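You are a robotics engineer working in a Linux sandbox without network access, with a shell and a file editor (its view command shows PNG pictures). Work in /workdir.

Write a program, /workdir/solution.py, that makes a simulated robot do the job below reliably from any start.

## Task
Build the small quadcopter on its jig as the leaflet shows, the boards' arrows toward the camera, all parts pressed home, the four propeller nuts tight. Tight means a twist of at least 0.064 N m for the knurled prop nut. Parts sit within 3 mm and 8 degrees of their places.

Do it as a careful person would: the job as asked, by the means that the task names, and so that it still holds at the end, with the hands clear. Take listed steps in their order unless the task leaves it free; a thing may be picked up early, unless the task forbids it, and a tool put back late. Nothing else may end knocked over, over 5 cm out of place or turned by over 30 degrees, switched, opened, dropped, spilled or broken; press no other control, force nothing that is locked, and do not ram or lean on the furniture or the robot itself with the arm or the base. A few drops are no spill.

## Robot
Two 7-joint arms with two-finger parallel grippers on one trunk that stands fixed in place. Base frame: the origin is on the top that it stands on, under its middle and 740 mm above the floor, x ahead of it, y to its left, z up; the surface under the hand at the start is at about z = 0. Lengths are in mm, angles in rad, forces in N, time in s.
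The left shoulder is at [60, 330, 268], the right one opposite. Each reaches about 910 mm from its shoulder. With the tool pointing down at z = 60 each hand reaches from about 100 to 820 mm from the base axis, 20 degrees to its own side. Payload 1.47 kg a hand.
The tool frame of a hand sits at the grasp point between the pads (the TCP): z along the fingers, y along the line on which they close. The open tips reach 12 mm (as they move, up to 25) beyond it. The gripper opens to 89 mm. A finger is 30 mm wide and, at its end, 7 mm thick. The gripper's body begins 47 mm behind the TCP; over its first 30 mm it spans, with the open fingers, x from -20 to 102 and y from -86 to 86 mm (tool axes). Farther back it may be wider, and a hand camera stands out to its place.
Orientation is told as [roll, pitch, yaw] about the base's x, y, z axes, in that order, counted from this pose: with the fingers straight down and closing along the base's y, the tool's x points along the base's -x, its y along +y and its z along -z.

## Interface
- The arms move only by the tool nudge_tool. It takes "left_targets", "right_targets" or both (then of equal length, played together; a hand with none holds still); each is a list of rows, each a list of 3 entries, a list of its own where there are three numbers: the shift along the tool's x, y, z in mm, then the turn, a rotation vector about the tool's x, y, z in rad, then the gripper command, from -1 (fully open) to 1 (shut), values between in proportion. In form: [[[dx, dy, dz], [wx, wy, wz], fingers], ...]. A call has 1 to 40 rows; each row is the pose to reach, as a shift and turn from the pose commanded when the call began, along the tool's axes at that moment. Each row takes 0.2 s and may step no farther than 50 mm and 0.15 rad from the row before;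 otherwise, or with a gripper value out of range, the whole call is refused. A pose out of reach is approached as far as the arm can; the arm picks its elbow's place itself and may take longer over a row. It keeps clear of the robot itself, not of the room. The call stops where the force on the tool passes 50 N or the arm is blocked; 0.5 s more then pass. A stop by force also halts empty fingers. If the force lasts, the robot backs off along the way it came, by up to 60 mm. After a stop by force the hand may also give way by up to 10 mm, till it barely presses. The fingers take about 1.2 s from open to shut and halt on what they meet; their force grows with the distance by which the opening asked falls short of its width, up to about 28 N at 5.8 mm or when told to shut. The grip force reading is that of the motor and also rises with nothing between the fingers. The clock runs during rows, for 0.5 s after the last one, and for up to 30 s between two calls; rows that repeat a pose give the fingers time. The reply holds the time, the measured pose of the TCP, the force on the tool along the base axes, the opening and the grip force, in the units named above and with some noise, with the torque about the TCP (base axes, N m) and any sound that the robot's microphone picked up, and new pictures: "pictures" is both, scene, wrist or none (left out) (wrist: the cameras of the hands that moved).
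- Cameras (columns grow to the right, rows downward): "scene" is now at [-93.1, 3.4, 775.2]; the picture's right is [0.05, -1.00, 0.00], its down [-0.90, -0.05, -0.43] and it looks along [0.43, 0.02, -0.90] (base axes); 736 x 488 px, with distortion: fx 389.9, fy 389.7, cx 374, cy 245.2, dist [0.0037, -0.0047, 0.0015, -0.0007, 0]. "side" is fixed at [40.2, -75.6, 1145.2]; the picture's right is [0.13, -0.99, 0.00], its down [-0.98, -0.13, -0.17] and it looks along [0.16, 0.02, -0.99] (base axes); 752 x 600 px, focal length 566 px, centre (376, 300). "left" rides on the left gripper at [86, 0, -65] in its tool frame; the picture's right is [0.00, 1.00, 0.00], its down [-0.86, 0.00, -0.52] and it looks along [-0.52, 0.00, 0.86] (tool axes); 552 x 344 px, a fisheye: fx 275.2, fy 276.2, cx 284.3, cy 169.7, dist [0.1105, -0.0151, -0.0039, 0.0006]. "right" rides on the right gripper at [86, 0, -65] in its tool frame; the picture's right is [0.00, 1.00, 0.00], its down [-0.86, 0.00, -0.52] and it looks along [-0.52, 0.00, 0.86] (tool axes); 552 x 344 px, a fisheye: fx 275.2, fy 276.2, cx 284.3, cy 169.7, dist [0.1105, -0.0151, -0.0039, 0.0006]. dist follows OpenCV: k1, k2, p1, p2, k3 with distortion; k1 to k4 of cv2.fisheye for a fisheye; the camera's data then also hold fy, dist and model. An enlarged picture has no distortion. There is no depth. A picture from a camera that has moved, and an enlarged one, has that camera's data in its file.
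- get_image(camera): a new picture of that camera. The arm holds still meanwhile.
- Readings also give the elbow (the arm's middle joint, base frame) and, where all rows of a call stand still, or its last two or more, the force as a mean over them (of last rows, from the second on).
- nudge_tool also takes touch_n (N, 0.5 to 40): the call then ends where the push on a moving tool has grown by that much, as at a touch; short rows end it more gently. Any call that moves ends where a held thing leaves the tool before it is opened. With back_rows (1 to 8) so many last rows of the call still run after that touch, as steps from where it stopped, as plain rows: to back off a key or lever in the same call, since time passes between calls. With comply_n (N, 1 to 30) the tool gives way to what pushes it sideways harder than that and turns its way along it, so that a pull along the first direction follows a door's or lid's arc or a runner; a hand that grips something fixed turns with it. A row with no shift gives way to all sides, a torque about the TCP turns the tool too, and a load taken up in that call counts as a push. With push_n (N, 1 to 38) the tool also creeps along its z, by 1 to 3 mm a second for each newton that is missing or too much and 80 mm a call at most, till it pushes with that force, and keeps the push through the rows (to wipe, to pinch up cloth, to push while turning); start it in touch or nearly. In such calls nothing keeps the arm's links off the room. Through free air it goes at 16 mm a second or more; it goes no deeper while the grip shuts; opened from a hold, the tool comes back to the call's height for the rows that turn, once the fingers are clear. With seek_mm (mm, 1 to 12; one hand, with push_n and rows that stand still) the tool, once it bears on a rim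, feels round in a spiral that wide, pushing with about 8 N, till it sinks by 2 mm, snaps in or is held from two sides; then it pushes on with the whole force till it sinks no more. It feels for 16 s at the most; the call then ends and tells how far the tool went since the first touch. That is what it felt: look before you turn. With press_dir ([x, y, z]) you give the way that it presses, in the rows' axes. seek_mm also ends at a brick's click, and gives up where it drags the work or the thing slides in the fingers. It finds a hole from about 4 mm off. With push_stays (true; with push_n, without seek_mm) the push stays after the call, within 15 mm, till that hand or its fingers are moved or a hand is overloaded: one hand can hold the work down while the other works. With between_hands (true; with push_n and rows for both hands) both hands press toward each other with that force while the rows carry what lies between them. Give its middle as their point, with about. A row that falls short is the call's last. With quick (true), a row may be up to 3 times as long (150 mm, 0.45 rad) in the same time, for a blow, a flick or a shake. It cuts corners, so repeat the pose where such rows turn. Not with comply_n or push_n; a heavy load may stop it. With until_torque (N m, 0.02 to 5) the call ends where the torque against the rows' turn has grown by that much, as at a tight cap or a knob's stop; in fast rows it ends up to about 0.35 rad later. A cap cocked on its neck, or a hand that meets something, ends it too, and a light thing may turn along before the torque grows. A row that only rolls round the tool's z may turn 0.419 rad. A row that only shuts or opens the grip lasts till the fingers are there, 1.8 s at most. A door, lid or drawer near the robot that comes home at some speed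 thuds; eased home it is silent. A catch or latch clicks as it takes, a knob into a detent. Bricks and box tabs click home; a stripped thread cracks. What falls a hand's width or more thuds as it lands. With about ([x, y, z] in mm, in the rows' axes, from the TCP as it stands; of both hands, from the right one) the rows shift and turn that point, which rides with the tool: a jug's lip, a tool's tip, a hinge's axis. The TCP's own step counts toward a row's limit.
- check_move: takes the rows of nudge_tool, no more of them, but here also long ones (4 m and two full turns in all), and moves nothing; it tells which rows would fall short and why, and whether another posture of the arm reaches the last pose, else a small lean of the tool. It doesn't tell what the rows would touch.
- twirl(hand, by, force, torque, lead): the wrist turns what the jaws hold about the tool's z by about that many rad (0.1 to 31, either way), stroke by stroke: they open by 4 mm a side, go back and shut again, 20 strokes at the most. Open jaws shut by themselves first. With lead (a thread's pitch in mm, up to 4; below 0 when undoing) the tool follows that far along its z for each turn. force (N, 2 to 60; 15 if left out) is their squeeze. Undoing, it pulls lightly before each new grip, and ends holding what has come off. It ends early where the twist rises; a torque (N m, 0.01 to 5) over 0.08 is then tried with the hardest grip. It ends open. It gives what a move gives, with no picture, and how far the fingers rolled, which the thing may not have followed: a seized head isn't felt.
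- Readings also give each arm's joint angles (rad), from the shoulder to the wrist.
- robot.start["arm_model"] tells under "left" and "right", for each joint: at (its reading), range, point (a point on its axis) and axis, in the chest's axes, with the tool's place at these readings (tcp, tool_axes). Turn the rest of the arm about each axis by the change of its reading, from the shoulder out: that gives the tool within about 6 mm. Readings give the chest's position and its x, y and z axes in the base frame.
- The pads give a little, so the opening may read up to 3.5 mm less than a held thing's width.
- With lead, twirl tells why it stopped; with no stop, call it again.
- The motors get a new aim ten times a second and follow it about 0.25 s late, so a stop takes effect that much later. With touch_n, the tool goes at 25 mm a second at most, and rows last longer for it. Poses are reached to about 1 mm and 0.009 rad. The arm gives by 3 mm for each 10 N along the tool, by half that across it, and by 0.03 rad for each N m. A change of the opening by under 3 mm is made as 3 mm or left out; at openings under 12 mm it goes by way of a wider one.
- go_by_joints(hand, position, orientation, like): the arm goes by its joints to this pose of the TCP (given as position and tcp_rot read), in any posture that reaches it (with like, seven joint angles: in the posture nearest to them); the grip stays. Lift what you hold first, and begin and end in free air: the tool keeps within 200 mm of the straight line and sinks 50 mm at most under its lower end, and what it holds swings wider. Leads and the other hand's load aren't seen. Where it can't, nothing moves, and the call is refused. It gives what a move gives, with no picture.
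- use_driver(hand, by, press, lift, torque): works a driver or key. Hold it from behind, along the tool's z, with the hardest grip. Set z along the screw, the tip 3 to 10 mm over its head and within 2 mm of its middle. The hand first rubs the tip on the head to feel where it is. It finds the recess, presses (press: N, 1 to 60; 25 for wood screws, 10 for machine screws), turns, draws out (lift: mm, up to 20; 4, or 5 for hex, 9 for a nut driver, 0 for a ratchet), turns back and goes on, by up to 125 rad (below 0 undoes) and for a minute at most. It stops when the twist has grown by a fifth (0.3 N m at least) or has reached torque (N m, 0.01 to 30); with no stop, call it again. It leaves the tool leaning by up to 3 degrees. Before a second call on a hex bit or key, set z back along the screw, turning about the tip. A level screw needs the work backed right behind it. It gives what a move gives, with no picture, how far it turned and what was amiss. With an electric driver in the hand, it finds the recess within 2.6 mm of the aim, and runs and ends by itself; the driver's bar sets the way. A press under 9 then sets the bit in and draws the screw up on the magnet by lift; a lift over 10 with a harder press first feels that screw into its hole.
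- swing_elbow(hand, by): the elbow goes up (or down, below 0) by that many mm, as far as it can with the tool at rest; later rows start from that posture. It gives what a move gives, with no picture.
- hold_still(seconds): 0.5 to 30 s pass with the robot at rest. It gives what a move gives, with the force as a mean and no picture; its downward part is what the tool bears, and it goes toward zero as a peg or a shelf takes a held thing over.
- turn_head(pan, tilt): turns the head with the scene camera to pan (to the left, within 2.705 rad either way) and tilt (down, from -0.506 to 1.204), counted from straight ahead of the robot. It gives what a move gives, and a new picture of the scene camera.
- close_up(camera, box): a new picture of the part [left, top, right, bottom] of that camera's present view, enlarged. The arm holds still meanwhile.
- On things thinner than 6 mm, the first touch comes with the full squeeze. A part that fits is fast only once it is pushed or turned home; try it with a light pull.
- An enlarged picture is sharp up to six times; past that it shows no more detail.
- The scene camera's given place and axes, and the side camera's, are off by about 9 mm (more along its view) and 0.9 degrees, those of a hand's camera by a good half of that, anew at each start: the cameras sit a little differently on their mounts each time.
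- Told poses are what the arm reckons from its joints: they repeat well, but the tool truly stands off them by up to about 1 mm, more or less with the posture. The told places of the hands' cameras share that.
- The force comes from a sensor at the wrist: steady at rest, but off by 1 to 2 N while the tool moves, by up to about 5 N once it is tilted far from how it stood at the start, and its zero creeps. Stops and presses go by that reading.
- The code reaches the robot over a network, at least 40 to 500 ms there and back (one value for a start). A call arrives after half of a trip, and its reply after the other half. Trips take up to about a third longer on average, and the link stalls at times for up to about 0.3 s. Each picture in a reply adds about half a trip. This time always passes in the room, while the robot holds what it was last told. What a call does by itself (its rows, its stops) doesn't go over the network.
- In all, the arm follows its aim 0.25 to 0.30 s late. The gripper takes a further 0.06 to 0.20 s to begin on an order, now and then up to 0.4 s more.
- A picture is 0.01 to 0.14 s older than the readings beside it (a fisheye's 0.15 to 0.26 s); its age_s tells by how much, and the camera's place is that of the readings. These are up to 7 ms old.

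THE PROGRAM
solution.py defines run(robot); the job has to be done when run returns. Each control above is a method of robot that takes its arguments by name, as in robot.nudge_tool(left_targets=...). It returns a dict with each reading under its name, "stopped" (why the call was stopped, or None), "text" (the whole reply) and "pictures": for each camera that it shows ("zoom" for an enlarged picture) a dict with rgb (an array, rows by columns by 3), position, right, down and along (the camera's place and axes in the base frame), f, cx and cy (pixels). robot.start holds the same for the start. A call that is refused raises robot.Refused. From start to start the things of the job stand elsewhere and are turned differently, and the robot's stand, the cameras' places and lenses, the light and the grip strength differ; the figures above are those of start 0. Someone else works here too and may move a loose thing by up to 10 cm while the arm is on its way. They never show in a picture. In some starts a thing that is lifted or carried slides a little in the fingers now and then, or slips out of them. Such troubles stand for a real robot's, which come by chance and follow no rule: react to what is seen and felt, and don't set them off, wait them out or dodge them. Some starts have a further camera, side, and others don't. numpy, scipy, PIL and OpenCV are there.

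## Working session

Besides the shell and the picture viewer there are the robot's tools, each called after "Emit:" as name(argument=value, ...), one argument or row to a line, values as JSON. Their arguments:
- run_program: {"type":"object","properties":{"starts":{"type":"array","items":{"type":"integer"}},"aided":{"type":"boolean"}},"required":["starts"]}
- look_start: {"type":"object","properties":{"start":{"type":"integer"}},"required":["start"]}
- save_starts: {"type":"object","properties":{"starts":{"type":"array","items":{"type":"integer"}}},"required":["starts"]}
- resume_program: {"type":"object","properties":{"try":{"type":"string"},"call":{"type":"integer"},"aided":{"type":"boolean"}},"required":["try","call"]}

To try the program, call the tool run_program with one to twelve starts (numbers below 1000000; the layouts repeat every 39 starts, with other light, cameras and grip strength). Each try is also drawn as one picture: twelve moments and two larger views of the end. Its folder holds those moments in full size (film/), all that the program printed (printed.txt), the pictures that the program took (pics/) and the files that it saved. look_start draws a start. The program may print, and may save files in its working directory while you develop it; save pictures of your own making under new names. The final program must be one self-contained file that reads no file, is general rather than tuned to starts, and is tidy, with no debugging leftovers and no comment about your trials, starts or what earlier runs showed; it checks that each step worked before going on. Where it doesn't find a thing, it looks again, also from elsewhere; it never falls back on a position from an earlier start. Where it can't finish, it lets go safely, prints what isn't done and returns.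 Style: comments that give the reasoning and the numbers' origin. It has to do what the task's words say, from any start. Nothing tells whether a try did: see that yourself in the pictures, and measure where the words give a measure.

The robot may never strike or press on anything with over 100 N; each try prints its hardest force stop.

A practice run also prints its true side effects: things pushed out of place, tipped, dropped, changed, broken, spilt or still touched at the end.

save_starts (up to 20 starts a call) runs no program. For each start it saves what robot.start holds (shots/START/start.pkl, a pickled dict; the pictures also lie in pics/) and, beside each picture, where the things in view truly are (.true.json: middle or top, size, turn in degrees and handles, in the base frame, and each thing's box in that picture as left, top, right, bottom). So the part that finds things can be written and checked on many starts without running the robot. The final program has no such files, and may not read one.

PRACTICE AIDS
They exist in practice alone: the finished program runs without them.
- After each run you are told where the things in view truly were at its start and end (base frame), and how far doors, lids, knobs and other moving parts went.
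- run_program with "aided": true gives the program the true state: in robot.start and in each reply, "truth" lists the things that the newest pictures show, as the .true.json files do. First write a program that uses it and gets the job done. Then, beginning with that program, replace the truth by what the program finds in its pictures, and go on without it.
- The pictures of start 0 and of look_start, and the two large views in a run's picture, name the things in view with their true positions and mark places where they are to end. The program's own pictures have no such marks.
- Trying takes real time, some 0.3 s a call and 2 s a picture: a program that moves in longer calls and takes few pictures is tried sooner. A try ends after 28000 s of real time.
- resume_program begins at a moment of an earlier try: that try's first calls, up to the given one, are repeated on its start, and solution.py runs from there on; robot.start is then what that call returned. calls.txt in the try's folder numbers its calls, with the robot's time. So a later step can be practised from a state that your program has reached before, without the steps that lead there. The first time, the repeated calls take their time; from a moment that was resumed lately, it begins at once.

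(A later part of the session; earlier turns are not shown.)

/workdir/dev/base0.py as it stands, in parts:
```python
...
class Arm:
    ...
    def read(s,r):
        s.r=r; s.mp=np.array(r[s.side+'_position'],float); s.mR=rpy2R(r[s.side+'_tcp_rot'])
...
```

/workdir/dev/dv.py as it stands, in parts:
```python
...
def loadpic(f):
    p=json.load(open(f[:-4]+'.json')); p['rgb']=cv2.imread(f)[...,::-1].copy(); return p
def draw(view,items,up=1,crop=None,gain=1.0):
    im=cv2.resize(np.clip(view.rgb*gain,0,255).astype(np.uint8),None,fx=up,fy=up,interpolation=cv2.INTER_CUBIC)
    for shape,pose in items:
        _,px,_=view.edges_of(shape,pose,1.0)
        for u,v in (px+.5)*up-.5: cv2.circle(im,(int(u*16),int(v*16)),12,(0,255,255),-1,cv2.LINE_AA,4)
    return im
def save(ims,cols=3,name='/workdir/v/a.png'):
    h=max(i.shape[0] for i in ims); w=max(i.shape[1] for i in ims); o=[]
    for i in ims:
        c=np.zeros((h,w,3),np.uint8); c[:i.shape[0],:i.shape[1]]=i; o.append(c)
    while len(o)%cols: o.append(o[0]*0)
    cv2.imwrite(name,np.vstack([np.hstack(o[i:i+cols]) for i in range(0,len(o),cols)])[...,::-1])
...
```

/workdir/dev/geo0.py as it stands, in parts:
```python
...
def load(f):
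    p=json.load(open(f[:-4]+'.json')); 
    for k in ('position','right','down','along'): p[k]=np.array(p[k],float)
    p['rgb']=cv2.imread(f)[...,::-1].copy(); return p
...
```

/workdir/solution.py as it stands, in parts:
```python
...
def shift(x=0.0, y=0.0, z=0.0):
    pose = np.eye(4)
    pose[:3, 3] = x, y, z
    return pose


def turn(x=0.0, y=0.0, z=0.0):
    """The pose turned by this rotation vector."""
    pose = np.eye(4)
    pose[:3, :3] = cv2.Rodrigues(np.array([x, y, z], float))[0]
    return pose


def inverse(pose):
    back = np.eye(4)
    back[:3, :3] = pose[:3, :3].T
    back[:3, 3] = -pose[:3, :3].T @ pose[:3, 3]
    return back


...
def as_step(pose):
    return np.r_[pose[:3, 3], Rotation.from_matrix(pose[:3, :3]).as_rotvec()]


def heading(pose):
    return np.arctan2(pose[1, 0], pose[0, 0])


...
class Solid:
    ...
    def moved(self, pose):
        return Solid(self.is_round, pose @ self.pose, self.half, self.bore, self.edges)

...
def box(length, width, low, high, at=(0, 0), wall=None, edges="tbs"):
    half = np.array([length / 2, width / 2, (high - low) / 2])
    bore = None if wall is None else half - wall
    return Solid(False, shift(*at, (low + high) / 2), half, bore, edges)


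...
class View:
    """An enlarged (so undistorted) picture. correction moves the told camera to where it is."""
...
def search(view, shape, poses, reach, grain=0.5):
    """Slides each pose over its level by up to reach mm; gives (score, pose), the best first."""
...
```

```bash
cd /workdir && cat src/40_models.py src/45_finding.py src/50_arm.py
```

```text
# ---------------------------------------------------------------------------------------------
# The kit, as measured in enlarged pictures. The frame's origin is the middle of its top face,
# x toward the camera's pocket. A part's origin is the middle of its underside, as it is mounted.
# ---------------------------------------------------------------------------------------------

MOTORS = [(60.0 * a, 66.0 * b) for a, b in CORNERS]
STACK_PINS = [(15.25 * a, 15.25 * b) for a, b in CORNERS]
STANDOFFS = (40.0, 0.0), (-40.0, 0.0)
FRAME_HEIGHT = 21.4                 # of the frame's top face above the table
PEG_HEIGHT = 15.4                   # of the propellers on their rack


def frame_shape():
    shape = [box(23.7, 23.7, 0, 7, (66, 0), 1.08, "tbsh"),              # camera pocket
             box(16.7, 22.7, 0, 7, (-60, 0), 1.08, "tbsh"),             # receiver pocket
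             cylinder(13.5, 0, 13.2, (-88, 0), 8, "bs"),                # antenna socket
             cylinder(12.66, 12.2, 14, (-88, 0), 9.45, "th")]
    for at in MOTORS:
        shape += [cylinder(31, -3, 0, at, edges="t"), cylinder(23, 3, 14.3, at, edges="ts"),
                  cylinder(20, 13.3, 16, at, edges="t"), cylinder(5, 16, 32.5, at, edges="s"),
                  cylinder(3, 32, 34, at, edges="t")]
    for at in STACK_PINS:
        shape += [cylinder(6, 0, 2.4, at, edges="t"), cylinder(3, 2.4, 31.5, at, edges="s"),
                  cylinder(1.6, 31, 33, at, edges="t")]
    for at in STANDOFFS:
        shape += [cylinder(7.5, 0, 36.2, at), cylinder(5, 36.2, 42.5, at, edges="s"),
                  cylinder(3, 42, 44, at, edges="t")]
    return shape


def jig_shape():
    """The frame's plates and the jig under them. They only serve as obstacles."""
    shape = [box(156, 168, -FRAME_HEIGHT, -13), box(24, 212, -FRAME_HEIGHT, -13),
             box(180, 29, -4, 0, (-9, 0)), box(42, 42, -4, 0)]
    shape += [box(178, 15, -4, 0).moved(turn(z=np.arctan2(y, x))) for x, y in MOTORS[:2]]
    return shape + [cylinder(31, -13, 0, at) for at in MOTORS]


def board_shape():
    shape = [box(38, 38, 3.9, 5.4, edges="t")]
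    return shape + [cylinder(7.5, 0, 9, at, 3.7, "th") for at in STACK_PINS]


def guard_shape():
    """The wall flares toward its upper rim."""
    shape = [cylinder(86, 0, 26, bore=82.3, edges="b"), cylinder(88.3, 26, 30, bore=86, edges="th"),
             cylinder(82.5, 0, 0.1, bore=82.3, edges="h"), cylinder(28.6, 0, 12, bore=24.1, edges="tbh")]
    spoke = box(27, 3.75, 0, 3, (27.7, 0), edges="t")
    return shape + [spoke.moved(turn(z=i * np.pi / 2)) for i in range(4)]


def ring_of(radius, z, count=12):
    angle = (np.arange(count) + 0.5) * 2 * np.pi / count
    return np.c_[radius * np.cos(angle), radius * np.sin(angle), np.full(count, z)]


def grid_of(xs, ys, zs):
    return np.array(list(itertools.product(xs, ys, zs)), float)


class Kind:
    """A kind of part.

    tint: its colour, which shows at the points spots when it lies as supplied (pose rest).
    period: the turn about the vertical after which it then looks the same; 0 if it is round.
    width, tips: the fingers close on that width along its y, their tips at that height.
    ways: into how many equal turns about its z that grip may be repeated.
    """

    def __init__(self, name, count, shape, tint, spots, period, width, tips, ways, rest=np.eye(4)):
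        self.name, self.count, self.shape, self.tint, self.spots = name, count, shape, tint, spots
        self.period, self.width, self.tips, self.ways, self.rest = period, width, tips, ways, rest
        self.cloud = cloud_of(shape)
        self.middle = (self.cloud.min(0) + self.cloud.max(0)) / 2
        self.radius = np.linalg.norm(carry(rest, self.cloud)[:, :2] - carry(rest, self.middle)[:2],
                                     axis=1).max()


def board(name, tint):
    """The colour shows best along the edges, between the grommets."""
    spots = np.vstack([grid_of((-17.5, 17.5), (-9, -5, 5, 9), [5.4]),
                       grid_of((-9, -5, 5, 9), (-17.5, 17.5), [5.4])])
    return Kind(name, 1, board_shape(), tint, spots, np.pi / 2, 38, 1.2, 4)


def propeller(tint):
    """The twisted blades have no fixed outline, so only the hub's edges are looked for."""
    shape = [cylinder(13.7, 0, 8.5, bore=5.6, edges="bs"), cylinder(12.7, 8.5, 9, bore=5.6, edges="th"),
             box(31, 12, 1, 8, (22.5, 0), edges=""), box(31, 12, 1, 8, (-22.5, 0), edges="")]
    spots = np.vstack([grid_of((-33, -27, -21, -15, 15, 21, 27, 33), [0], [4.5]), ring_of(4.7, 9, 4)])
    return Kind(tint + " propeller", 2, shape, tint, spots, np.pi, 13.7, 1.0, 2, shift(z=PEG_HEIGHT))


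FRAME, JIG = frame_shape(), jig_shape()
ON_ITS_SIDE = turn(y=np.pi / 2)

SPEED_BOARD = board("speed control board", "green")
FLIGHT_BOARD = board("flight control board", "blue")
VIDEO_BOARD = board("video board", "purple")
BOARDS = SPEED_BOARD, FLIGHT_BOARD, VIDEO_BOARD
ORANGE_PROPELLER, TEAL_PROPELLER = propeller("orange"), propeller("teal")
PROPELLERS = ORANGE_PROPELLER, TEAL_PROPELLER
CAMERA = Kind("camera", 1,
              [box(19, 19, 0, 20.6)] + placed([cylinder(12, 9.5, 17.5), cylinder(10, 17, 18.5, edges="t")],
                                              shift(z=13.5) @ ON_ITS_SIDE),
              "red", grid_of((-6, 0, 6), (-6, 0, 6), [20.6]), 2 * np.pi, 19, 9.0, 2)
RECEIVER = Kind("receiver", 1, [box(12, 18, 0, 18)], "pale", grid_of([-6], (-6, 0, 6), (3, 9, 15)),
                np.pi / 2, 18, 8.5, 2, shift(-9, 0, 6) @ ON_ITS_SIDE)
ANTENNA = Kind("antenna", 1,
               [cylinder(6.5, 0.5, 14.6, edges="bs"), cylinder(12, 15.2, 26.8), cylinder(4, 26.8, 51, edges="s"),
                cylinder(16.6, 53.1, 63.3), cylinder(10.6, 50.5, 66, edges="t")],
               "green", grid_of([-7], (-4, 0, 4), (55, 58, 61)), 2 * np.pi, 16.6, 50.0, 24,
               shift(-33, 0, 4.7) @ turn(y=np.radians(86)))
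GUARD = Kind("guard", 4, guard_shape(), "dark", np.vstack([ring_of(43.5, 30), ring_of(13.2, 12, 8)]),
             np.pi / 2, 28.6, 4.0, 24)
NUT = Kind("nut", 4, [cylinder(16.3, 0, 14, bore=5.6, edges="tbsh")], "pale", ring_of(5.5, 14, 8),
           0, 16.3, 3.0, 24)
DECK = Kind("deck", 1,
            [box(98.2, 36, 0, 3.5), box(66, 36, 3.5, 14, wall=1.55, edges="tbsh")]
            + [cylinder(8, 0, 3.5, at, 5.9, "h") for at in STANDOFFS],
            "yellow", np.vstack([grid_of((-27, -9, 9, 27), (-17, 17), [13.5]), grid_of((-32, 32), (-8, 8), [13.5])]),
            np.pi, 36, 1.5, 2)
BATTERY = Kind("battery", 1, [box(60, 30, 0, 23), box(50, 29.9, 0, 23, edges="t")], "pale",
               grid_of((-20, -10, 0, 10, 20), (-10, 10), [23]), np.pi, 30, 12.0, 2)
KINDS = (*BOARDS, *PROPELLERS, CAMERA, RECEIVER, ANTENNA, GUARD, NUT, DECK, BATTERY)


# ---------------------------------------------------------------------------------------------
# Finding things: colour tells where to look, the edges tell whether it is there.
# ---------------------------------------------------------------------------------------------

def blobs(view, tint, size, level, most=14):
    """Where patches of a colour, about size mm across, lie at that height; the clearest first."""
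    sigma = size / 3 * view.scale(view.on_level(view.size / 2, level))
    shrink = max(1, int(sigma / 2))
    mask = cv2.blur(view.tint(tint).astype(np.float32), (shrink, shrink))[::shrink, ::shrink]
    inner, outer = (cv2.GaussianBlur(mask, (0, 0), k * sigma / shrink) for k in (1, 2))
    standing_out = inner - outer
    peaks = np.argwhere((standing_out == ndimage.maximum_filter(standing_out, 7)) & (standing_out > 0.03))
    peaks = peaks[np.argsort(-standing_out[tuple(peaks.T)])][:most]
    return view.on_level(shrink * peaks[:, ::-1], level)


def colour_share(view, kind, pose):
    """On how many of its spots a part at this pose shows its colour."""
    pixels = view.project(carry(pose, kind.spots))
    u, v = np.rint(pixels[view.shows(pixels)]).astype(int).T
    return view.tint(kind.tint)[v, u].sum() / len(pixels)


def headings(kind, step):
    """Turns that move a part's rim by step mm, over one period."""
    count = max(1, int(kind.period * kind.radius / step))
    return np.arange(count) * kind.period / count


def match(view, kind, poses, reach, grain):
    """The best of these poses, slid by up to reach mm, with its merit from edges and colour."""
    found = [(score * (0.25 + 0.75 * min(1.0, 1.3 * colour_share(view, kind, pose))), pose)
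             for score, pose in search(view, kind.shape, poses, reach, grain)]
    return max(found, key=lambda entry: entry[0], default=(0.0, poses[0]))


def sightings(view, kind, wanted):
    """(merit, pose) of what may be parts of a kind, at the places that wanted lets pass."""
    spots = carry(kind.rest, kind.spots)
    middle, size = spots.mean(0), np.sort(np.ptp(spots[:, :2], axis=0)).mean() + 6
    grain = max(0.7, 1.0 / view.scale(view.on_level(view.size / 2, 0)))
    found = []
    for place in filter(wanted, blobs(view, kind.tint, size, middle[2])):
        poses = [shift(*place) @ turn(z=angle) @ shift(*-middle) @ kind.rest
                 for angle in headings(kind, 4.0)]
        found.append(match(view, kind, poses, 3 + 0.3 * size, grain))
    return found


def find_frame(views):
    """(merit, pose) of the frame. Two of its red motor caps, side by side, propose a pose."""
    best = 0.0, None
    for view in views:
        caps = blobs(view, "red", 22, FRAME_HEIGHT + 16)
        for first, second in itertools.permutations(caps, 2):
            for i in range(4):
                a, b = np.array(MOTORS[i - 1]), np.array(MOTORS[i])
                if abs(np.linalg.norm(second - first) - np.linalg.norm(b - a)) > 6:
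                    continue
                angle = np.arctan2(*(second - first)[1::-1]) - np.arctan2(*(b - a)[::-1])
                pose = shift(*(first + second) / 2) @ turn(z=angle) @ shift(*-(a + b) / 2, -16)
                pixels = view.project(carry(pose, np.c_[MOTORS, np.full(4, 16)]))
                u, v = np.rint(pixels[view.shows(pixels)]).astype(int).T
                if view.tint("red")[v, u].sum() >= 3:
                    best = max([best] + search(view, FRAME, [pose], 5, 1.0), key=lambda entry: entry[0])
    return best
# ---------------------------------------------------------------------------------------------
# The arms.
# ---------------------------------------------------------------------------------------------

FULL_OPENING = 89.0
HAND_CAMERA = shift(86, 0, -65)                                # its place in the tool frame
HAND_CAMERA_AXIS = np.array([-0.517, 0.0, 0.856])


class Kinematics:
    """The arm model that the robot tells, used to choose postures."""

    def __init__(self, model, chest):
        self.at, self.limits = np.array(model["at"]), np.array(model["range"])
        self.points = np.array(model["point"]) + chest
        self.axes = unit(np.array(model["axis"]))
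        self.tool = shift(*(np.array(model["tcp"]) + chest))
        self.tool[:3, :3] = Rotation.from_matrix(np.array(model["tool_axes"]).T).as_matrix()
        self.base = self.points[0] * [1, 1, 0]

    def forward(self, q):
        """The tool's pose, and a point on each joint's axis with that axis."""
        chain, points, axes = np.eye(4), [], []
        for point, axis, angle in zip(self.points, self.axes, q - self.at):
            points.append(chain[:3, :3] @ point + chain[:3, 3])
            axes.append(chain[:3, :3] @ axis)
            joint = turn(*(axis * angle))
            joint[:3, 3] = point - joint[:3, :3] @ point
            chain = chain @ joint
        return chain @ self.tool, np.array(points), np.array(axes)

    def posture(self, pose, swivel=0.0, near=None):
        """Joint angles for a pose, elbow up (joint 3 = swivel), or None."""
        if near is None:
            x, y, _ = pose[:3, 3] - 200 * pose[:3, 2] - self.base
            q = np.array([np.arctan2(y, x) * self.axes[0, 2] - swivel, 0.2, swivel, 2.1, 0, 1.0, 0])
            q[6] = as_step(inverse(self.forward(q)[0]) @ pose)[5] * np.sign(
                -self.axes[6] @ self.tool[:3, 2]) * -1
        else:
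            q = np.array(near, float)
        free = [0, 1, 3, 4, 5, 6]
        for _ in range(40):
            now, points, axes = self.forward(q)
            error = np.r_[(pose - now)[:3, 3] / 300,
                          cv2.Rodrigues(pose[:3, :3] @ now[:3, :3].T)[0].ravel()]
            if np.abs(error).max() < 2e-3:
                if near is None:
                    q[[0, 4, 6]] = wrap(q[[0, 4, 6]])
                return q
            slopes = np.vstack([np.cross(axes, now[:3, 3] - points).T / 300, axes.T])[:, free]
            step = slopes.T @ np.linalg.solve(slopes @ slopes.T + 1e-4 * np.eye(6), error)
            q[free] += step / max(1.0, np.abs(step).max() / 0.4)
        return None

    def room(self, q):
        """How far the tightest joint is from its end."""
        return min((q - self.limits[:, 0]).min(), (self.limits[:, 1] - q).min())


class Arm:
    """One arm with its gripper and hand camera."""

    def __init__(self, robot, side):
        self.robot, self.side = robot, side
        self.sign = 1 if side == "left" else -1
        self.kin = Kinematics(robot.start["arm_model"][side], np.array(robot.start["chest position"]))
        self.mount = np.eye(4)              # error of the told camera, in the tool frame
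        self.note(robot.start)
        self.aim = self.pose                # the commanded pose, which rows count from
        self.opening = self.width           # the commanded opening

    def note(self, reply):
        self.reply = reply
        self.pose = shift(*reply[self.side + "_position"])
        self.pose[:3, :3] = Rotation.from_euler("xyz", reply[self.side + "_tcp_rot"]).as_matrix()
        self.pose = self.pose @ FINGERS_DOWN
        self.q = np.array(reply[self.side + "_joint angles"])
        self.width = reply[self.side + "_grip_width"]
        self.force = np.array(reply[self.side + "_ft_force"])
        return reply

    def _rows(self, poses, pace, start=None):
        """Rows along straight lines through the poses, at most pace mm and 0.14 rad apart."""
        rows, last, back = [], self.aim, inverse(self.aim)
        grip = float(np.clip(1 - 2 * self.opening / FULL_OPENING, -1, 1))
        for pose in poses:
            step = as_step(inverse(last) @ pose)
            count = int(max(1, np.ceil(np.linalg.norm(step[:3]) / pace),
                            np.ceil(np.linalg.norm(step[3:]) / 0.14)))
            for i in range(1, count + 1):
                row = as_step(back @ last @ as_pose(step * i / count))
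                rows.append([row[:3].tolist(), row[3:].tolist(), grip])
            last = pose
        return rows

    def glide(self, *poses, opening=None, pace=45.0, **options):
        """Moves in straight lines. Tells whether the last pose was reached."""
        if opening is not None:
            self.opening = opening
        rows = self._rows(poses, pace)
        self.note(self.robot.nudge_tool(**{self.side + "_targets": rows}, **options))
        reached = (not self.reply["stopped"]
                   and np.linalg.norm((self.pose - poses[-1])[:3, 3]) < 4.0)
        self.aim = poses[-1] if reached else self.pose
        return reached

    def set_opening(self, opening):
        self.glide(self.aim, opening=opening)
        return self.width

    def swing(self, pose, q):
        """Goes by the joints into posture q. Tells whether it got there."""
        angles = Rotation.from_matrix((pose @ FINGERS_DOWN)[:3, :3]).as_euler("xyz")
        try:
            self.note(self.robot.go_by_joints(hand=self.side, position=pose[:3, 3].tolist(),
                                              orientation=angles.tolist(), like=q.tolist()))
        except self.robot.Refused as refusal:
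            print("refused", refusal)
            return False
        reached = not self.reply["stopped"] and np.linalg.norm((self.pose - pose)[:3, 3]) < 4.0
        self.aim = pose if reached else self.pose
        return reached

    def correction(self):
        return self.pose @ self.mount @ inverse(self.pose)

    def photo(self, point, radius):
        """An enlarged picture from the hand camera of what lies within radius of a point."""
        lens = self.robot.start["pictures"][self.side]
        ray = carry(inverse(self.pose @ self.mount @ HAND_CAMERA), point)
        down = np.cross(HAND_CAMERA_AXIS, [0, 1, 0])
        ray = np.array([ray[1], ray @ down, ray @ HAND_CAMERA_AXIS])
        angle = np.arctan2(np.hypot(*ray[:2]), ray[2])
        bent = angle * (1 + sum(k * angle ** (2 * i + 2) for i, k in enumerate(lens["dist"])))
        middle = np.array([lens["cx"], lens["cy"]]) + lens["f"] * bent * unit(ray[:2])
        size = np.array(lens["rgb"].shape[1::-1])
        half = np.clip(lens["f"] * np.arctan(radius / np.linalg.norm(ray)), 26, size[1] / 2 - 1)
        middle = np.clip(middle, half, size - half)
        reply = self.robot.close_up(camera=self.side, box=np.r_[middle - half, middle + half].tolist())
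        return reply["pictures"]["zoom"]
```

```bash
cd /workdir && cat dev/dv.py dev/exp1.py dev/exp2.py dev/cal8.py dev/leaf.py dev/surv.py dev/frames.py truth.py mont.py; ls runs runs/007_start0 runs/007_start0/pics
```

```text
import sys,glob,json,pickle,os
for f in sorted(glob.glob('/workdir/src/*.py')): exec(compile(open(f).read(),f,'exec'))
np.set_printoptions(precision=2,suppress=True,linewidth=160)
def loadpic(f):
    p=json.load(open(f[:-4]+'.json')); p['rgb']=cv2.imread(f)[...,::-1].copy(); return p
def draw(view,items,up=1,crop=None,gain=1.0):
    im=cv2.resize(np.clip(view.rgb*gain,0,255).astype(np.uint8),None,fx=up,fy=up,interpolation=cv2.INTER_CUBIC)
    for shape,pose in items:
        _,px,_=view.edges_of(shape,pose,1.0)
        for u,v in (px+.5)*up-.5: cv2.circle(im,(int(u*16),int(v*16)),12,(0,255,255),-1,cv2.LINE_AA,4)
    return im
def save(ims,cols=3,name='/workdir/v/a.png'):
    h=max(i.shape[0] for i in ims); w=max(i.shape[1] for i in ims); o=[]
    for i in ims:
        c=np.zeros((h,w,3),np.uint8); c[:i.shape[0],:i.shape[1]]=i; o.append(c)
    while len(o)%cols: o.append(o[0]*0)
    cv2.imwrite(name,np.vstack([np.hstack(o[i:i+cols]) for i in range(0,len(o),cols)])[...,::-1])
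def fitdims(build,dims,obs,free=None,rounds=(1.2,.8,.6,.4,.3,.3),slack=(5,5,5,.05,.05,.05),prior=1.0,verbose=True):
    """obs: list of [views, pose, (slack)]; joint fit of the dims and the poses."""
    dims=dict(dims); free=list(free or dims); d0=np.array([dims[k] for k in free]); n=len(free)
    steps=[np.zeros(6) for o in obs]; base=[o[1].copy() for o in obs]
    def P(i,s): return shift(*base[i][:3,3])@as_pose(s)@shift(*-base[i][:3,3])@base[i]
    def pts(sh,eye): 
        c=[c for s in sh for c in s.outline(eye,.7)]; return np.vstack([a for a,b in c])
    for reach in rounds:
        H=np.zeros((n+6*len(obs),)*2); g=np.zeros(len(H)); sh=build(dims); errs=[]
        shs=[build({**dims,k:dims[k]+1e-4}) for k in free]
        for i,o in enumerate(obs):
            pose=P(i,steps[i])
            for v in o[0]:
                eye=carry(inverse(pose),v.eye); p,t,seen=visible_edges(sh,eye,.7,placed(v.screens,inverse(pose)))
                px=v.project(carry(pose,p)); run=v.project(carry(pose,p+.05*t))-px; sc=v.scale(pose[:3,3])
                seen&=v.shows(px,4)&(np.linalg.norm(run,axis=1)>.015*sc); nr=unit(run)[:,::-1]*[1,-1]
                span=max(2,reach*sc); e=v.nearest_edges(px[seen],nr[seen],span); w=np.nan_to_num(np.clip(1-(e/span)**2,0,1)**2); errs.append(e/sc)
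                J=np.zeros((seen.sum(),len(H)))
                for k,s2 in enumerate(shs):
                    p2=pts(s2,eye)
                    if len(p2)==len(p): J[:,k]=(((v.project(carry(pose,p2))-px)*nr).sum(1)/1e-4)[seen]
                for k in range(6):
                    d=np.zeros(6); d[k]=1e-4; J[:,n+6*i+k]=(((v.project(carry(P(i,steps[i]+d),p))-px)*nr).sum(1)/1e-4)[seen]
                H+=J.T@(J*w[:,None]); g+=J.T@(np.nan_to_num(e)*w)
            sl=np.array(o[2] if len(o)>2 else slack,float); idx=n+6*i+np.arange(6); H[idx,idx]+=sl**-2; g[idx]-=steps[i]/sl**2
        cur=np.array([dims[k] for k in free]); H[np.arange(n),np.arange(n)]+=prior**-2; g[:n]-=(cur-d0)/prior**2
        x=np.linalg.solve(H,g)
        for k,dx in zip(free,x): dims[k]+=dx
        for i in range(len(obs)): steps[i]+=x[n+6*i:n+6*i+6]
    sd=np.sqrt(np.diag(np.linalg.inv(H)))
    if verbose: print(' '.join(f'{k}={dims[k]:.2f}({s:.2f})' for k,s in zip(free,sd))); print('inl',[round(float(np.mean(np.abs(e)<.15)),2) for e in errs])
    return dims,[P(i,s) for i,s in enumerate(steps)]
import pickle,time
LOG=[]
def viewpose(P,yaw,tilt,dist):
    T=turn(z=yaw)@turn(y=tilt)@FINGERS_DOWN
    T[:3,3]=np.array(P)-T[:3,:3]@(HAND_CAMERA[:3,3]+HAND_CAMERA_AXIS*dist); return T
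def look(A,tag,P,yaw,tilt,dist,half):
    T=viewpose(P,yaw,tilt,dist); H=T.copy(); H[2,3]=max(H[2,3],130)
    q=A.kin.posture(H)
    if q is None or A.kin.room(q)<.05: print('skip',tag,yaw,tilt,q); return
    if A.pose[2,3]<125:
        U=A.aim.copy(); U[2,3]=130; A.glide(U)
    t=time.time(); s=A.reply['time_s']
    if not A.swing(H,q): return
    t1=time.time()
    if T[2,3]<H[2,3]: A.glide(T)
    t2=time.time()
    p=A.photo(np.array(P,float),half); LOG.append((tag,A.side,A.pose,p))
    print(tag,np.round(q-A.q,2),round(A.reply['time_s']-s,1),np.round([t1-t,t2-t1,time.time()-t2],1))
def park(A):
    az=A.sign*1.65; T=shift(*(A.kin.base+[430*np.cos(az),430*np.sin(az),400]))@turn(z=az-A.sign*1.6)@FINGERS_DOWN
    if A.pose[2,3]<125:
        U=A.aim.copy(); U[2,3]=130; A.glide(U)
    A.swing(T,A.kin.posture(T))
def run(robot):
    L,R=Arm(robot,'left'),Arm(robot,'right')
    F=[345,14,30]
    park(L)
    for yaw,tilt in [(0,0),(1.6,0),(-1.6,0),(3.1,0),(0,.5),(2.4,-.3)]: look(R,'frame',F,yaw,tilt,230,100)
    for yaw,tilt in [(0,-.35),(2,-.35),(-1,.5)]:
        look(R,'video',[180,-185,5],yaw+1.3,tilt,170,32)
    for yaw,tilt in [(-1.2,0),(3.1,0)]:
        look(R,'speed',[58,-86,5],yaw+(.0 if yaw>0 else -1),tilt,170,32)
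    for yaw,tilt in [(0,-.35),(-1.6,-.35),(3,-.35)]: look(R,'receiver',[205,-15,5],yaw,tilt,170,20)
    for yaw,tilt in [(0,-.4),(1.5,.5)]: look(R,'nut',[273,-215,7],yaw,tilt,180,20)
    for yaw,tilt in [(-.4,.5),(.6,-.2)]: look(R,'antenna',[417,-432,12],yaw,tilt,180,42)
    for yaw,tilt in [(-.4,.54),(1.7,-.4),(.2,-.4)]: look(R,'prop',[381,-303,20],yaw,tilt,190,42)
    for yaw,tilt in [(0,-.2),(1.3,.3)]: look(R,'battery',[391,-121,12],yaw,tilt,200,42)
    # tip reach
    R.glide(shift(z=100)@R.aim); T=shift(250,-310,130)@turn(z=1.5)@FINGERS_DOWN; R.swing(T,R.kin.posture(T))
    for w in (89,70,55,40,28,16,0):
        R.glide(shift(250,-310,30)@turn(z=1.5)@FINGERS_DOWN,opening=w); R.set_opening(w)
        R.glide(shift(250,-310,8)@turn(z=1.5)@FINGERS_DOWN,pace=.7,touch_n=2); print(w,R.pose[:3,3],R.width,R.force,R.reply['stopped'],R.reply['time_s'])
    print(R.reply['text'])
    R.glide(shift(z=100)@R.aim,opening=89)
    park(R)
    for yaw,tilt in [(0,0),(1.6,0),(-1.6,0),(3.1,0),(0,.5),(-2.4,-.3)]: look(L,'frame',F,yaw,tilt,230,100)
    for yaw,tilt in [(0,-.35),(-2,-.35),(2.6,0)]: look(L,'camera',[274,144,10],yaw,tilt,190,24)
    for yaw,tilt in [(-.5,-.3),(1,.2),(-2,.5)]: look(L,'guard',[288,374,12],yaw,tilt,200,55)
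    for yaw,tilt in [(0.2,-.3),(.7,.3)]: look(L,'deck',[573,241,7],yaw,tilt,200,55)
    # the right hand's fingers, seen from the left hand
    L.glide(shift(z=100)@L.aim)
    T=shift(330,-100,230)@turn(z=0)@FINGERS_DOWN; R.swing(T,R.kin.posture(T))
    for yaw,w,half in ((0,20,60),(0,20,130),(-np.pi/2,20,60),(-np.pi/2,20,130),(-np.pi/2,45,130),(-np.pi/2,89,130)):
        T=shift(330,-100,230)@turn(z=yaw)@FINGERS_DOWN; R.glide(T,opening=w); R.set_opening(w)
        H=viewpose([330,-100,250],-np.pi/2,-.9,300); L.swing(H,L.kin.posture(H))
        LOG.append(('fingers','left',L.pose,L.photo(np.array([330,-100,230+half/3]),half),R.pose,R.width))
        if half>100: LOG.append(('own','right',R.pose,R.photo(R.pose[:3,3],60),R.width))
    pickle.dump(LOG,open('log.pkl','wb'))


import time,re
def run(robot):
    L,R=Arm(robot,'left'),Arm(robot,'right')
    A=R; A.set_opening(44); az=np.radians(60); B=shift(*A.kin.base)@turn(z=az)
    def pose(r,z,ln,yaw): return B@shift(r,0,z)@turn(z=yaw)@turn(y=ln if np.cos(yaw)>-2 else -ln)@turn(z=np.pi)@FINGERS_DOWN
    for flip in (0,1):
        for yaw in (.15,.78,1.57):
            for ln in ((0,.2,.35,.5) if yaw<1 else (0,)):
                H=pose(270,150,ln,yaw); best=None
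                for sw in ((0,) if not flip else (.3,-.3,.6,-.6)):
                    for s5 in (1,-1):
                        q=A.kin.posture(H,near=[az*A.kin.axes[0,2]-sw,.3,sw,2.4,s5*2.8,-.6,np.pi*s5] if flip else None)
                        if q is None: continue
                        q[[4,6]]=wrap(q[[4,6]]); room=A.kin.room(q)
                        if best is None or room>best[0]: best=room,q
                if best is None or best[0]<0: print('noik',flip,yaw,ln,best); continue
                ok=A.swing(H,best[1]); t=time.time()
                rows=A._rows([pose(270,30,ln,yaw),pose(60,30,ln,yaw)],1000)
                txt=robot.check_move(right_targets=rows)['text']
                print(flip,yaw,ln,ok,np.round(best[1],2),np.round(A.q,2),txt[27:],round(time.time()-t,1))
exec(open('/workdir/dev/dv.py').read())
LOG=pickle.load(open('runs/008_start0/log.pkl','rb'))
def mnt(m): return HAND_CAMERA@as_pose(m)@inverse(HAND_CAMERA)
def corr(T,m): return T@mnt(m)@inverse(T)
if __name__=='__main__':
  out={}
  import time
  for side in ('right','left'):
    L=[l for l in LOG if l[0]=='frame' and l[1]==side]
    m=np.zeros(6); F=shift(344,14,21)@turn(z=np.radians(167))
    for it in range(7):
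        fits=[];rel=[]
        for l in L:
            v=View(l[3],corr(l[2],m)); t=time.time()
            if it==0:
                s=search(v,FRAME,[shift(z=dz)@F@turn(z=a) for a in np.radians([-3,0,3]) for dz in (-5,0,5)],15,grain=1.0); P=s[0][1]
                f=refine([v],FRAME,P,(5,5,8,.03,.03,.05),reaches=(3,2,1.5,1,.7,.5)); print([round(x[0],2) for x in s],round(f.share,2),as_step(inverse(F)@f.pose),time.time()-t)
            else: f=refine([v],FRAME,F,(3,3,3,.02,.02,.02),reaches=(1.5,1,1,.7,.5,.4))
            fits.append(f); rel.append(inverse(corr(l[2],m))@f.pose)
        def res(x):
            F=as_pose([x[6],x[7],x[8],0,0,x[9]]); out=[]; E.clear()
            for l,r,f in zip(L,rel,fits):
                P=corr(l[2],x[:6])@r; e=np.r_[P[:3,3]-F[:3,3],as_step(P@inverse(F))[3:]]
                C=np.linalg.inv(f.info)+np.diag([.4,.4,.4,.002,.002,.002])**2
                out.append(np.linalg.solve(np.linalg.cholesky(C),e)); E.append(e)
            return np.concatenate(out+[x[:6]/[4,4,4,.01,.01,.01]])
        E=[]; r=least_squares(res,np.r_[m,344,14,21,2.92]); res(r.x); m=r.x[:6]; F=as_pose([*r.x[6:9],0,0,r.x[9]])
        print(side,r.x[:3],r.x[3:6]*57.3,r.x[6:9],r.x[9]*57.3, np.sqrt(np.diag(np.linalg.inv(r.jac.T@r.jac)))*[1,1,1,57,57,57,1,1,1,57])
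    for e,f in zip(E,fits): print(e*[1,1,1,57,57,57],round(f.share,2))
    out[side]=m
  pickle.dump(out,open('dev/m8.pkl','wb'))
exec(open('/workdir/dev/dv.py').read())
import time
LEAFLET=[box(414,295,-3,0,(0,147.5),edges='t').moved(turn(z=np.pi/2)@turn(x=np.radians(60)))]
ims=[]
for s in range(12):
    V=[View(loadpic(f)) for f in sorted(glob.glob(f'runs/007_start{s}/pics/*zoom.png'))]
    t=time.time(); m,F=find_frame(V); t=time.time()-t
    p=loadpic(sorted(glob.glob(f'runs/007_start{s}/pics/*scene.png'))[-1]); v=View(p)
    t1=time.time(); S=search(v,LEAFLET,[F@shift(-200,0,-21.4)@turn(z=a) for a in np.radians(np.arange(-20,20.1,1))],90,grain=2.0)
    print(s,round(m,2),F[:2,3],round(heading(F)*57.3,1),round(t,1),'leaf',round(S[0][0],2),round(S[5][0],2),as_step(inverse(F)@S[0][1])*[1,1,1,57,57,57],round(time.time()-t1,1))
    ims.append(draw(v,[(LEAFLET,S[0][1])])[:250,100:600])
save(ims,4)
exec(open('/workdir/dev/dv.py').read())
sys.path.insert(0,'.'); from truth import truth
import time
NAME={'camera':'camera','receiver':'receiver','antenna':'antenna','guard':'propeller guard','nut':'knurled prop nut','deck':'battery deck','battery':'small battery'}
for s in map(int,sys.argv[1:]):
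    V=[View(loadpic(f)) for f in sorted(glob.glob(f'runs/007_start{s}/pics/*zoom.png'))]; T=truth(s); t0=time.time()
    out=[]
    for k in KINDS:
        S=sorted([x for v in V for x in sightings(v,k,lambda p:-50<p[0]<660 and abs(p[1])<700)],key=lambda x:-x[0]); K=[]
        for m,p in S:
            c=carry(p,k.middle)
            if all(np.linalg.norm(c-x[1])>12 for x in K): K.append((m,c))
        tt=[np.array(t['centre']) for t in T if t['name']==NAME.get(k.name,k.name)]
        out.append(k.name[:4]+' '+' '.join(f"{m*100:.0f}{'*' if any(np.linalg.norm((c-x)[:2])<24 for x in tt) else ''}" for m,c in K[:k.count+1]))
    print(s,' | '.join(out),round(time.time()-t0))
exec(open('/workdir/dev/dv.py').read())
sys.path.insert(0,'.'); from truth import truth
import time
FR={}; im=np.zeros((700,1300,3),np.uint8)
def px(p): return int(650+p[1]),int(300+p[0])
for s in range(39):
    p=loadpic(f'shots/{s}/pics/000_scene.png'); p['rgb']=cv2.resize(p['rgb'],None,fx=2,fy=2,interpolation=cv2.INTER_CUBIC); p['f']*=2;p['cx']*=2;p['cy']*=2
    t=time.time(); m,F=find_frame([View(p)])
    if F is None: print(s,None); continue
    FR[s]=F; print(s,round(m,2),F[:2,3].round(),round(heading(F)*57.3),end='; ')
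    if m<.3: continue
    for t in truth(s):
        c=carry(inverse(F),t['centre']); n=t['name']
        cv2.circle(im,px(c),3,(255,255,0) if 'guard' in n else (255,128,0) if 'peller' in n else (0,128,255) if 'batt' in n else (255,255,255),-1)
    for b in ((60,330),(60,-330),(0,0)): cv2.circle(im,px(carry(inverse(F),[*b,0])),60 if b[0] else 25,(90,0,90),1)
for a in range(-600,601,100): im[::3,650+a]=(0,128,0); cv2.putText(im,str(a),(650+a,690),0,.4,(0,255,0))
for a in range(-300,400,100): im[300+a,::3]=(0,128,0); cv2.putText(im,str(a),(0,310+a),0,.4,(0,255,0))
save([im],1); pickle.dump(FR,open('dev/frames.pkl','wb'))
import json,glob
def truth(s):
    th={}
    for f in sorted(glob.glob(f'/workdir/shots/{s}/pics/*.true.json')):
        for t in json.load(open(f))['things']:
            th[(t['name'],tuple(t['centre']))]=t
    return list(th.values())
import sys,cv2,numpy as np
out,cols=sys.argv[1],int(sys.argv[2])
ims=[cv2.imread(f) for f in sys.argv[3:]]
h=max(i.shape[0] for i in ims); w=max(i.shape[1] for i in ims)
o=[]
for f,i in zip(sys.argv[3:],ims):
    c=np.zeros((h,w,3),np.uint8); c[:i.shape[0],:i.shape[1]]=i; cv2.putText(c,f.split('/')[-1][:-4],(4,14),0,.45,(0,255,255),1); o.append(c)
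while len(o)%cols: o.append(o[0]*0)
cv2.imwrite(out,np.vstack([np.hstack(o[i:i+cols]) for i in range(0,len(o),cols)]))
runs:
003_start0
004_start0
005_start0
006_start0
007_start0
007_start1
007_start10
007_start11
007_start2
007_start3
007_start4
007_start5
007_start6
007_start7
007_start8
007_start9
008_start0
009_start0

runs/007_start0:
calls.txt
film
film.png
pics
printed.txt
solution.py

runs/007_start0/pics:
000_left.json
000_left.png
000_right.json
000_right.png
000_scene.json
000_scene.png
000_side.json
000_side.png
005_scene.json
005_scene.png
006_zoom.json
006_zoom.png
007_zoom.json
007_zoom.png
008_zoom.json
008_zoom.png
009_zoom.json
009_zoom.png
```

View /workdir/start0/pics/000_scene.png

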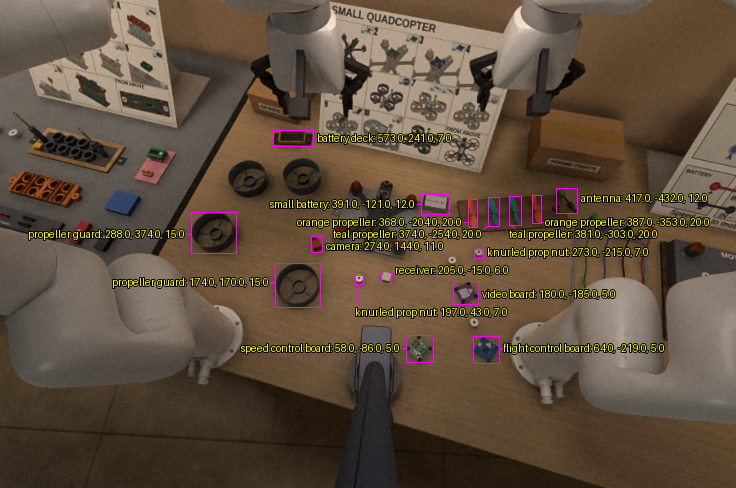

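```bash
cd /workdir && ls runs/003_start0/pics/*.png && python3 mont.py v/a.png 2 runs/003_start0/pics/009_zoom.png runs/003_start0/pics/010_zoom.png runs/003_start0/pics/011_zoom.png runs/003_start0/pics/008_zoom.png
```

```text
runs/003_start0/pics/000_left.png
runs/003_start0/pics/000_right.png
runs/003_start0/pics/000_scene.png
runs/003_start0/pics/000_side.png
runs/003_start0/pics/004_scene.png
runs/003_start0/pics/005_zoom.png
runs/003_start0/pics/006_zoom.png
runs/003_start0/pics/007_zoom.png
runs/003_start0/pics/008_zoom.png
runs/003_start0/pics/009_zoom.png
runs/003_start0/pics/010_zoom.png
runs/003_start0/pics/011_zoom.png
```

View /workdir/v/a.png

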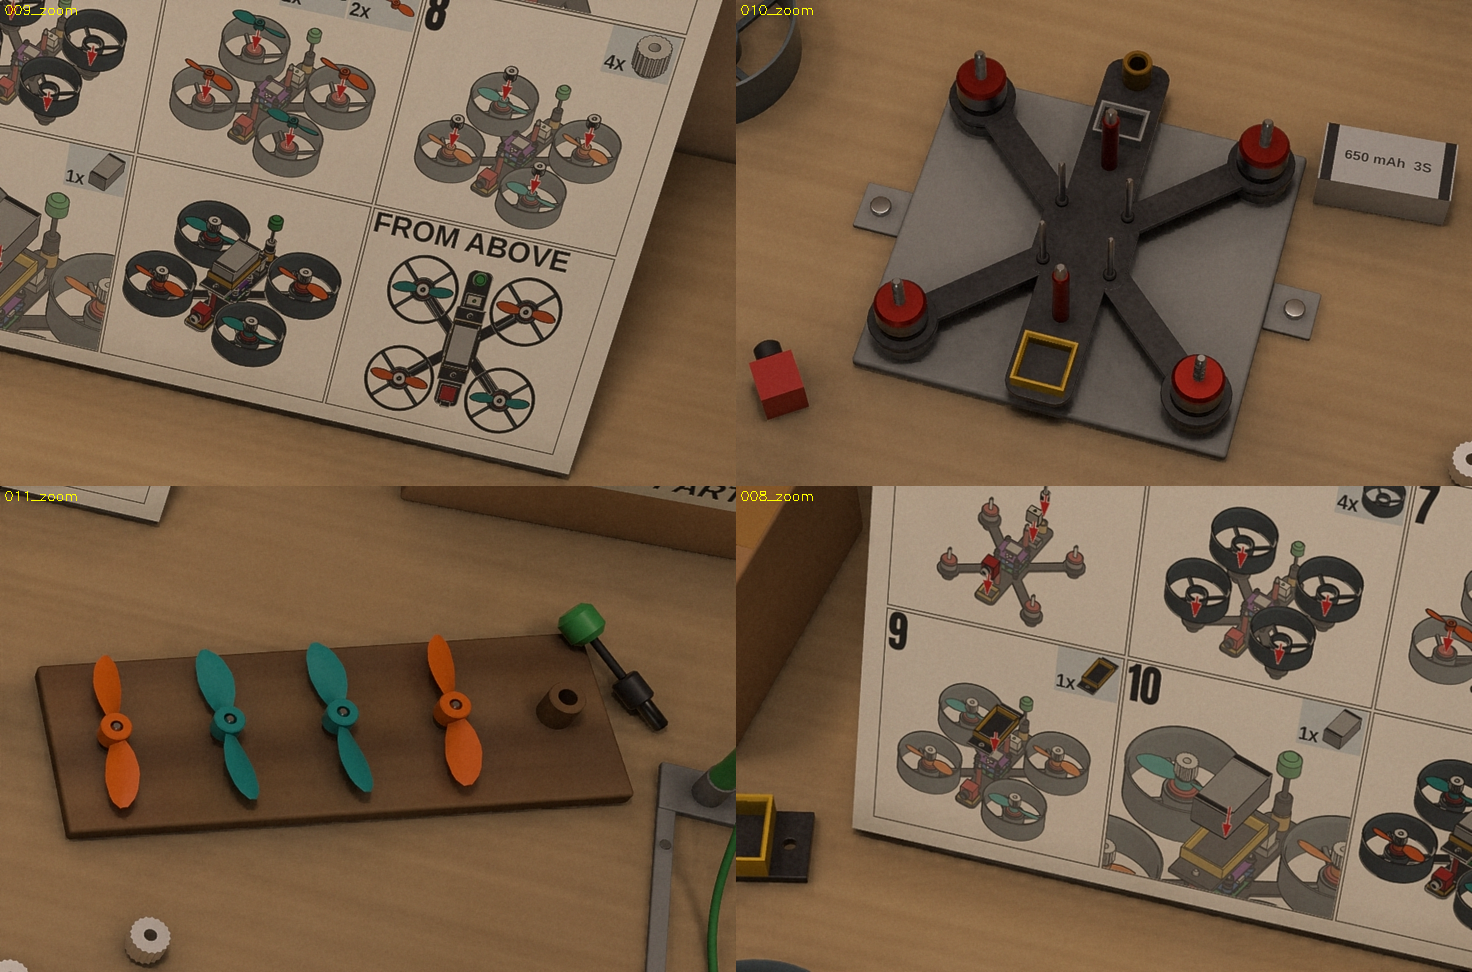

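```bash
cd /workdir && cat > dev/leaf.py <<'EOF'
exec(open('/workdir/dev/dv.py').read())
import time
LEAFLET=[box(414,295,-3,0,(0,147.5),edges='t').moved(turn(z=np.pi/2)@turn(x=np.radians(60)))]
FR=pickle.load(open('dev/frames.pkl','rb'))
ims=[]
for s in range(12):
    p=loadpic(sorted(glob.glob(f'runs/007_start{s}/pics/*scene.png'))[-1]); v=View(p); F=FR[s]
    t1=time.time(); S=search(v,LEAFLET,[F@shift(-200,0,-21.4)@turn(z=a) for a in np.radians(np.arange(-20,20.1,1))],90,grain=2.0)
    print(s,F[:2,3],round(heading(F)*57.3,1),'leaf',round(S[0][0],2),round(S[5][0],2),as_step(inverse(F)@S[0][1])*[1,1,1,57,57,57],round(time.time()-t1,1))
    ims.append(cv2.resize(draw(v,[(LEAFLET,S[0][1])])[:400],None,fx=.7,fy=.7,interpolation=cv2.INTER_AREA))
save(ims,3)
EOF
python3 dev/leaf.py; cat runs/007_start0/solution.py | tail -22; cat runs/007_start0/pics/006_zoom.json; python3 -c "
import pickle
d=pickle.load(open('shots/3/start.pkl','rb')); print({k:v for k,v in d.items() if k not in ('pictures','arm_model','text')}); print({k:{a:b for a,b in v.items() if a!='rgb'} for k,v in d['pictures'].items()})"
```

```text
0 [337.74  20.72] 166.5 leaf 0.97 0.77 [-199.36   -2.18  -21.4     0.      0.      0.99] 0.2
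1 [381.59 262.39] 167.7 leaf 0.91 0.78 [-203.71   -2.5   -21.4     0.      0.      1.99] 0.1
2 [358.94   2.17] 166.7 leaf 0.65 0.6 [-218.77    7.36  -21.4     0.      0.      1.99] 0.1
3 [341.15  24.75] 167.8 leaf 0.84 0.69 [-200.     -0.    -21.4     0.      0.      0.99] 0.1
4 [355.35  10.16] 167.4 leaf 0.62 0.55 [-218.78   -7.99  -21.4     0.      0.      0.99] 0.1
5 [374.39 254.77] 166.3 leaf 0.86 0.77 [-198.06   -2.67  -21.4     0.      0.      2.98] 0.1
6 [406.63 263.88] 166.3 leaf 0.55 0.49 [-200.55    7.42  -21.4     0.      0.      0.99] 0.1
7 [402.21 266.84] 166.6 leaf 0.73 0.67 [-203.02   -2.3   -21.4     0.      0.      0.99] 0.1
8 [376.79 258.43] 167.9 leaf 0.86 0.72 [-205.61    0.02  -21.4     0.      0.     -0.99] 0.1
9 [383.57 279.84] 167.6 leaf 0.71 0.64 [-183.96   40.34  -21.4     0.      0.      5.97] 0.1
10 [390.35 260.55] 168.6 leaf 0.86 0.73 [-207.49   -4.12  -21.4     0.      0.      0.  ] 0.1
11 [395.55 249.61] 167.3 leaf 0.6 0.53 [-195.66   48.91  -21.4     0.      0.      5.97] 0.1
            pc,Rc,P,A=s.fk(q)
            e=np.r_[(p-pc)/300,Rot.from_matrix(R@Rc.T).as_rotvec()]
            if np.abs(e).max()<1e-3: 
                return (q+np.pi)%(2*np.pi)-np.pi
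            J=np.vstack([np.cross(A,pc-P).T/300,A.T])[:,free]
            d=J.T@np.linalg.solve(J@J.T+1e-4*np.eye(6),e); q[free]+=d/max(1,np.abs(d).max()/.4)
import time
def Rz(a): return Rot.from_euler('z',a).as_matrix()
def run(robot):
    t0=time.time()
    for side,sg in (('left',1),('right',-1)):
        K=Kin(robot.start['arm_model'][side],np.array(robot.start['chest position']))
        az=sg*1.65
        p=np.array([60+430*np.cos(az),sg*330+430*np.sin(az),400]); yaw=az-sg*1.6
        q=K.ik(p,Rz(yaw)@R0,[-1.65,0,0,2,0,1,-1.5])
        r=robot.go_by_joints(hand=side,position=list(p),orientation=[0,0,yaw],like=list(q))
        print(np.round(q,2),r[side+'_joint angles'],r[side+'_position'],r['time_s'],r['stopped'],round(time.time()-t0,1))
    robot.get_image(camera='scene')
    for u in (96,368):
        for v in (70,250):
            robot.close_up(camera='scene',box=[u-4,v-3,u+276,v+183])
    print(time.time()-t0)
{"position": [-93.1, 3.5, 775.2], "right": [0.052, -0.9986, 0.0], "down": [-0.9001, -0.0468, -0.4331], "along": [0.4326, 0.0225, -0.9013], "f": 1016.6, "cx": 737.9, "cy": 466.1, "age_s": 0.099}{'stopped': None, 'time_s': 0.0, 'left_position': [374.7, 112.7, 302.0], 'left_tcp_rot': [0.0, 0.0, 0.0], 'left_ft_force': [0.0, 0.0, 0.0], 'left_wrist_torque': [0.0, 0.0, 0.0], 'left_grip_width': 88.7, 'left_gripper_force': 0.1, 'left_joint angles': [1.044, -0.354, -0.374, 2.157, -0.131, 1.319, -2.417], 'left_elbow': [47.8, 388.2, 560.0], 'right_position': [414.1, -285.6, 355.8], 'right_tcp_rot': [0.002, 0.0, 0.0], 'right_ft_force': [0.0, 0.0, 0.0], 'right_wrist_torque': [0.0, 0.0, 0.0], 'right_grip_width': 88.7, 'right_gripper_force': 0.1, 'right_joint angles': [1.501, -0.843, -0.857, 2.025, -0.606, 1.719, -2.396], 'right_elbow': [86.0, -528.0, 489.3], 'chest position':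 [0.1, 0.1, 268.1], 'chest axes': [[1.0, 0.0004, 0.0], [-0.0004, 1.0, 0.0], [0.0, 0.0, 1.0]], 'head pan, tilt': [0.035, 1.147]}
{'scene': {'position': array([-94.9,   2.2, 773.6]), 'right': array([ 0.0349, -0.9994,  0.    ]), 'down': array([-0.9107, -0.0318, -0.4119]), 'along': array([ 0.4116,  0.0144, -0.9112]), 'f': 313.0, 'cx': 374.0, 'cy': 245.2, 'fy': 312.9, 'dist': array([ 0.0037, -0.0047,  0.0015, -0.0007,  0.    ]), 'model': 'radial', 'age_s': 0.025}, 'right': {'position': array([ 328.3, -286.4,  420.5]), 'right': array([0.0011, 1.    , 0.0022]), 'down': array([ 0.856 , -0.002 ,  0.5171]), 'along': array([ 0.5171,  0.0013, -0.856 ]), 'f': 275.2, 'cx': 284.3, 'cy': 169.7, 'fy': 276.2, 'dist': array([ 0.1105, -0.0151, -0.0039,  0.0006]), 'model': 'fisheye', 'age_s': 0.209}, 'left': {'position': array([288.2, 113.2, 366.6]), 'right': array([1.7e-03, 1.0e+00, 4.0e-04]), 'down': array([ 0.8559, -0.0017,  0.5172]), 'along': array([ 5.172e-01, -6.000e-04, -8.559e-01]), 'f': 275.2, 'cx': 284.3, 'cy': 169.7, 'fy': 276.2, 'dist': array([ 0.1105, -0.0151, -0.0039,  0.0006]), 'model': 'fisheye', 'age_s': 0.164}, 'side': {'position': array([ -91.1,  -70.8, 1085.7]), 'right': array([ 0.1097, -0.994 ,  0.    ]), 'down': array([-0.937 , -0.1034, -0.3338]), 'along': array([ 0.3318,  0.0366, -0.9427]), 'f': 724.4, 'cx': 376.0, 'cy': 300.0, 'age_s': 0.04}}
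```

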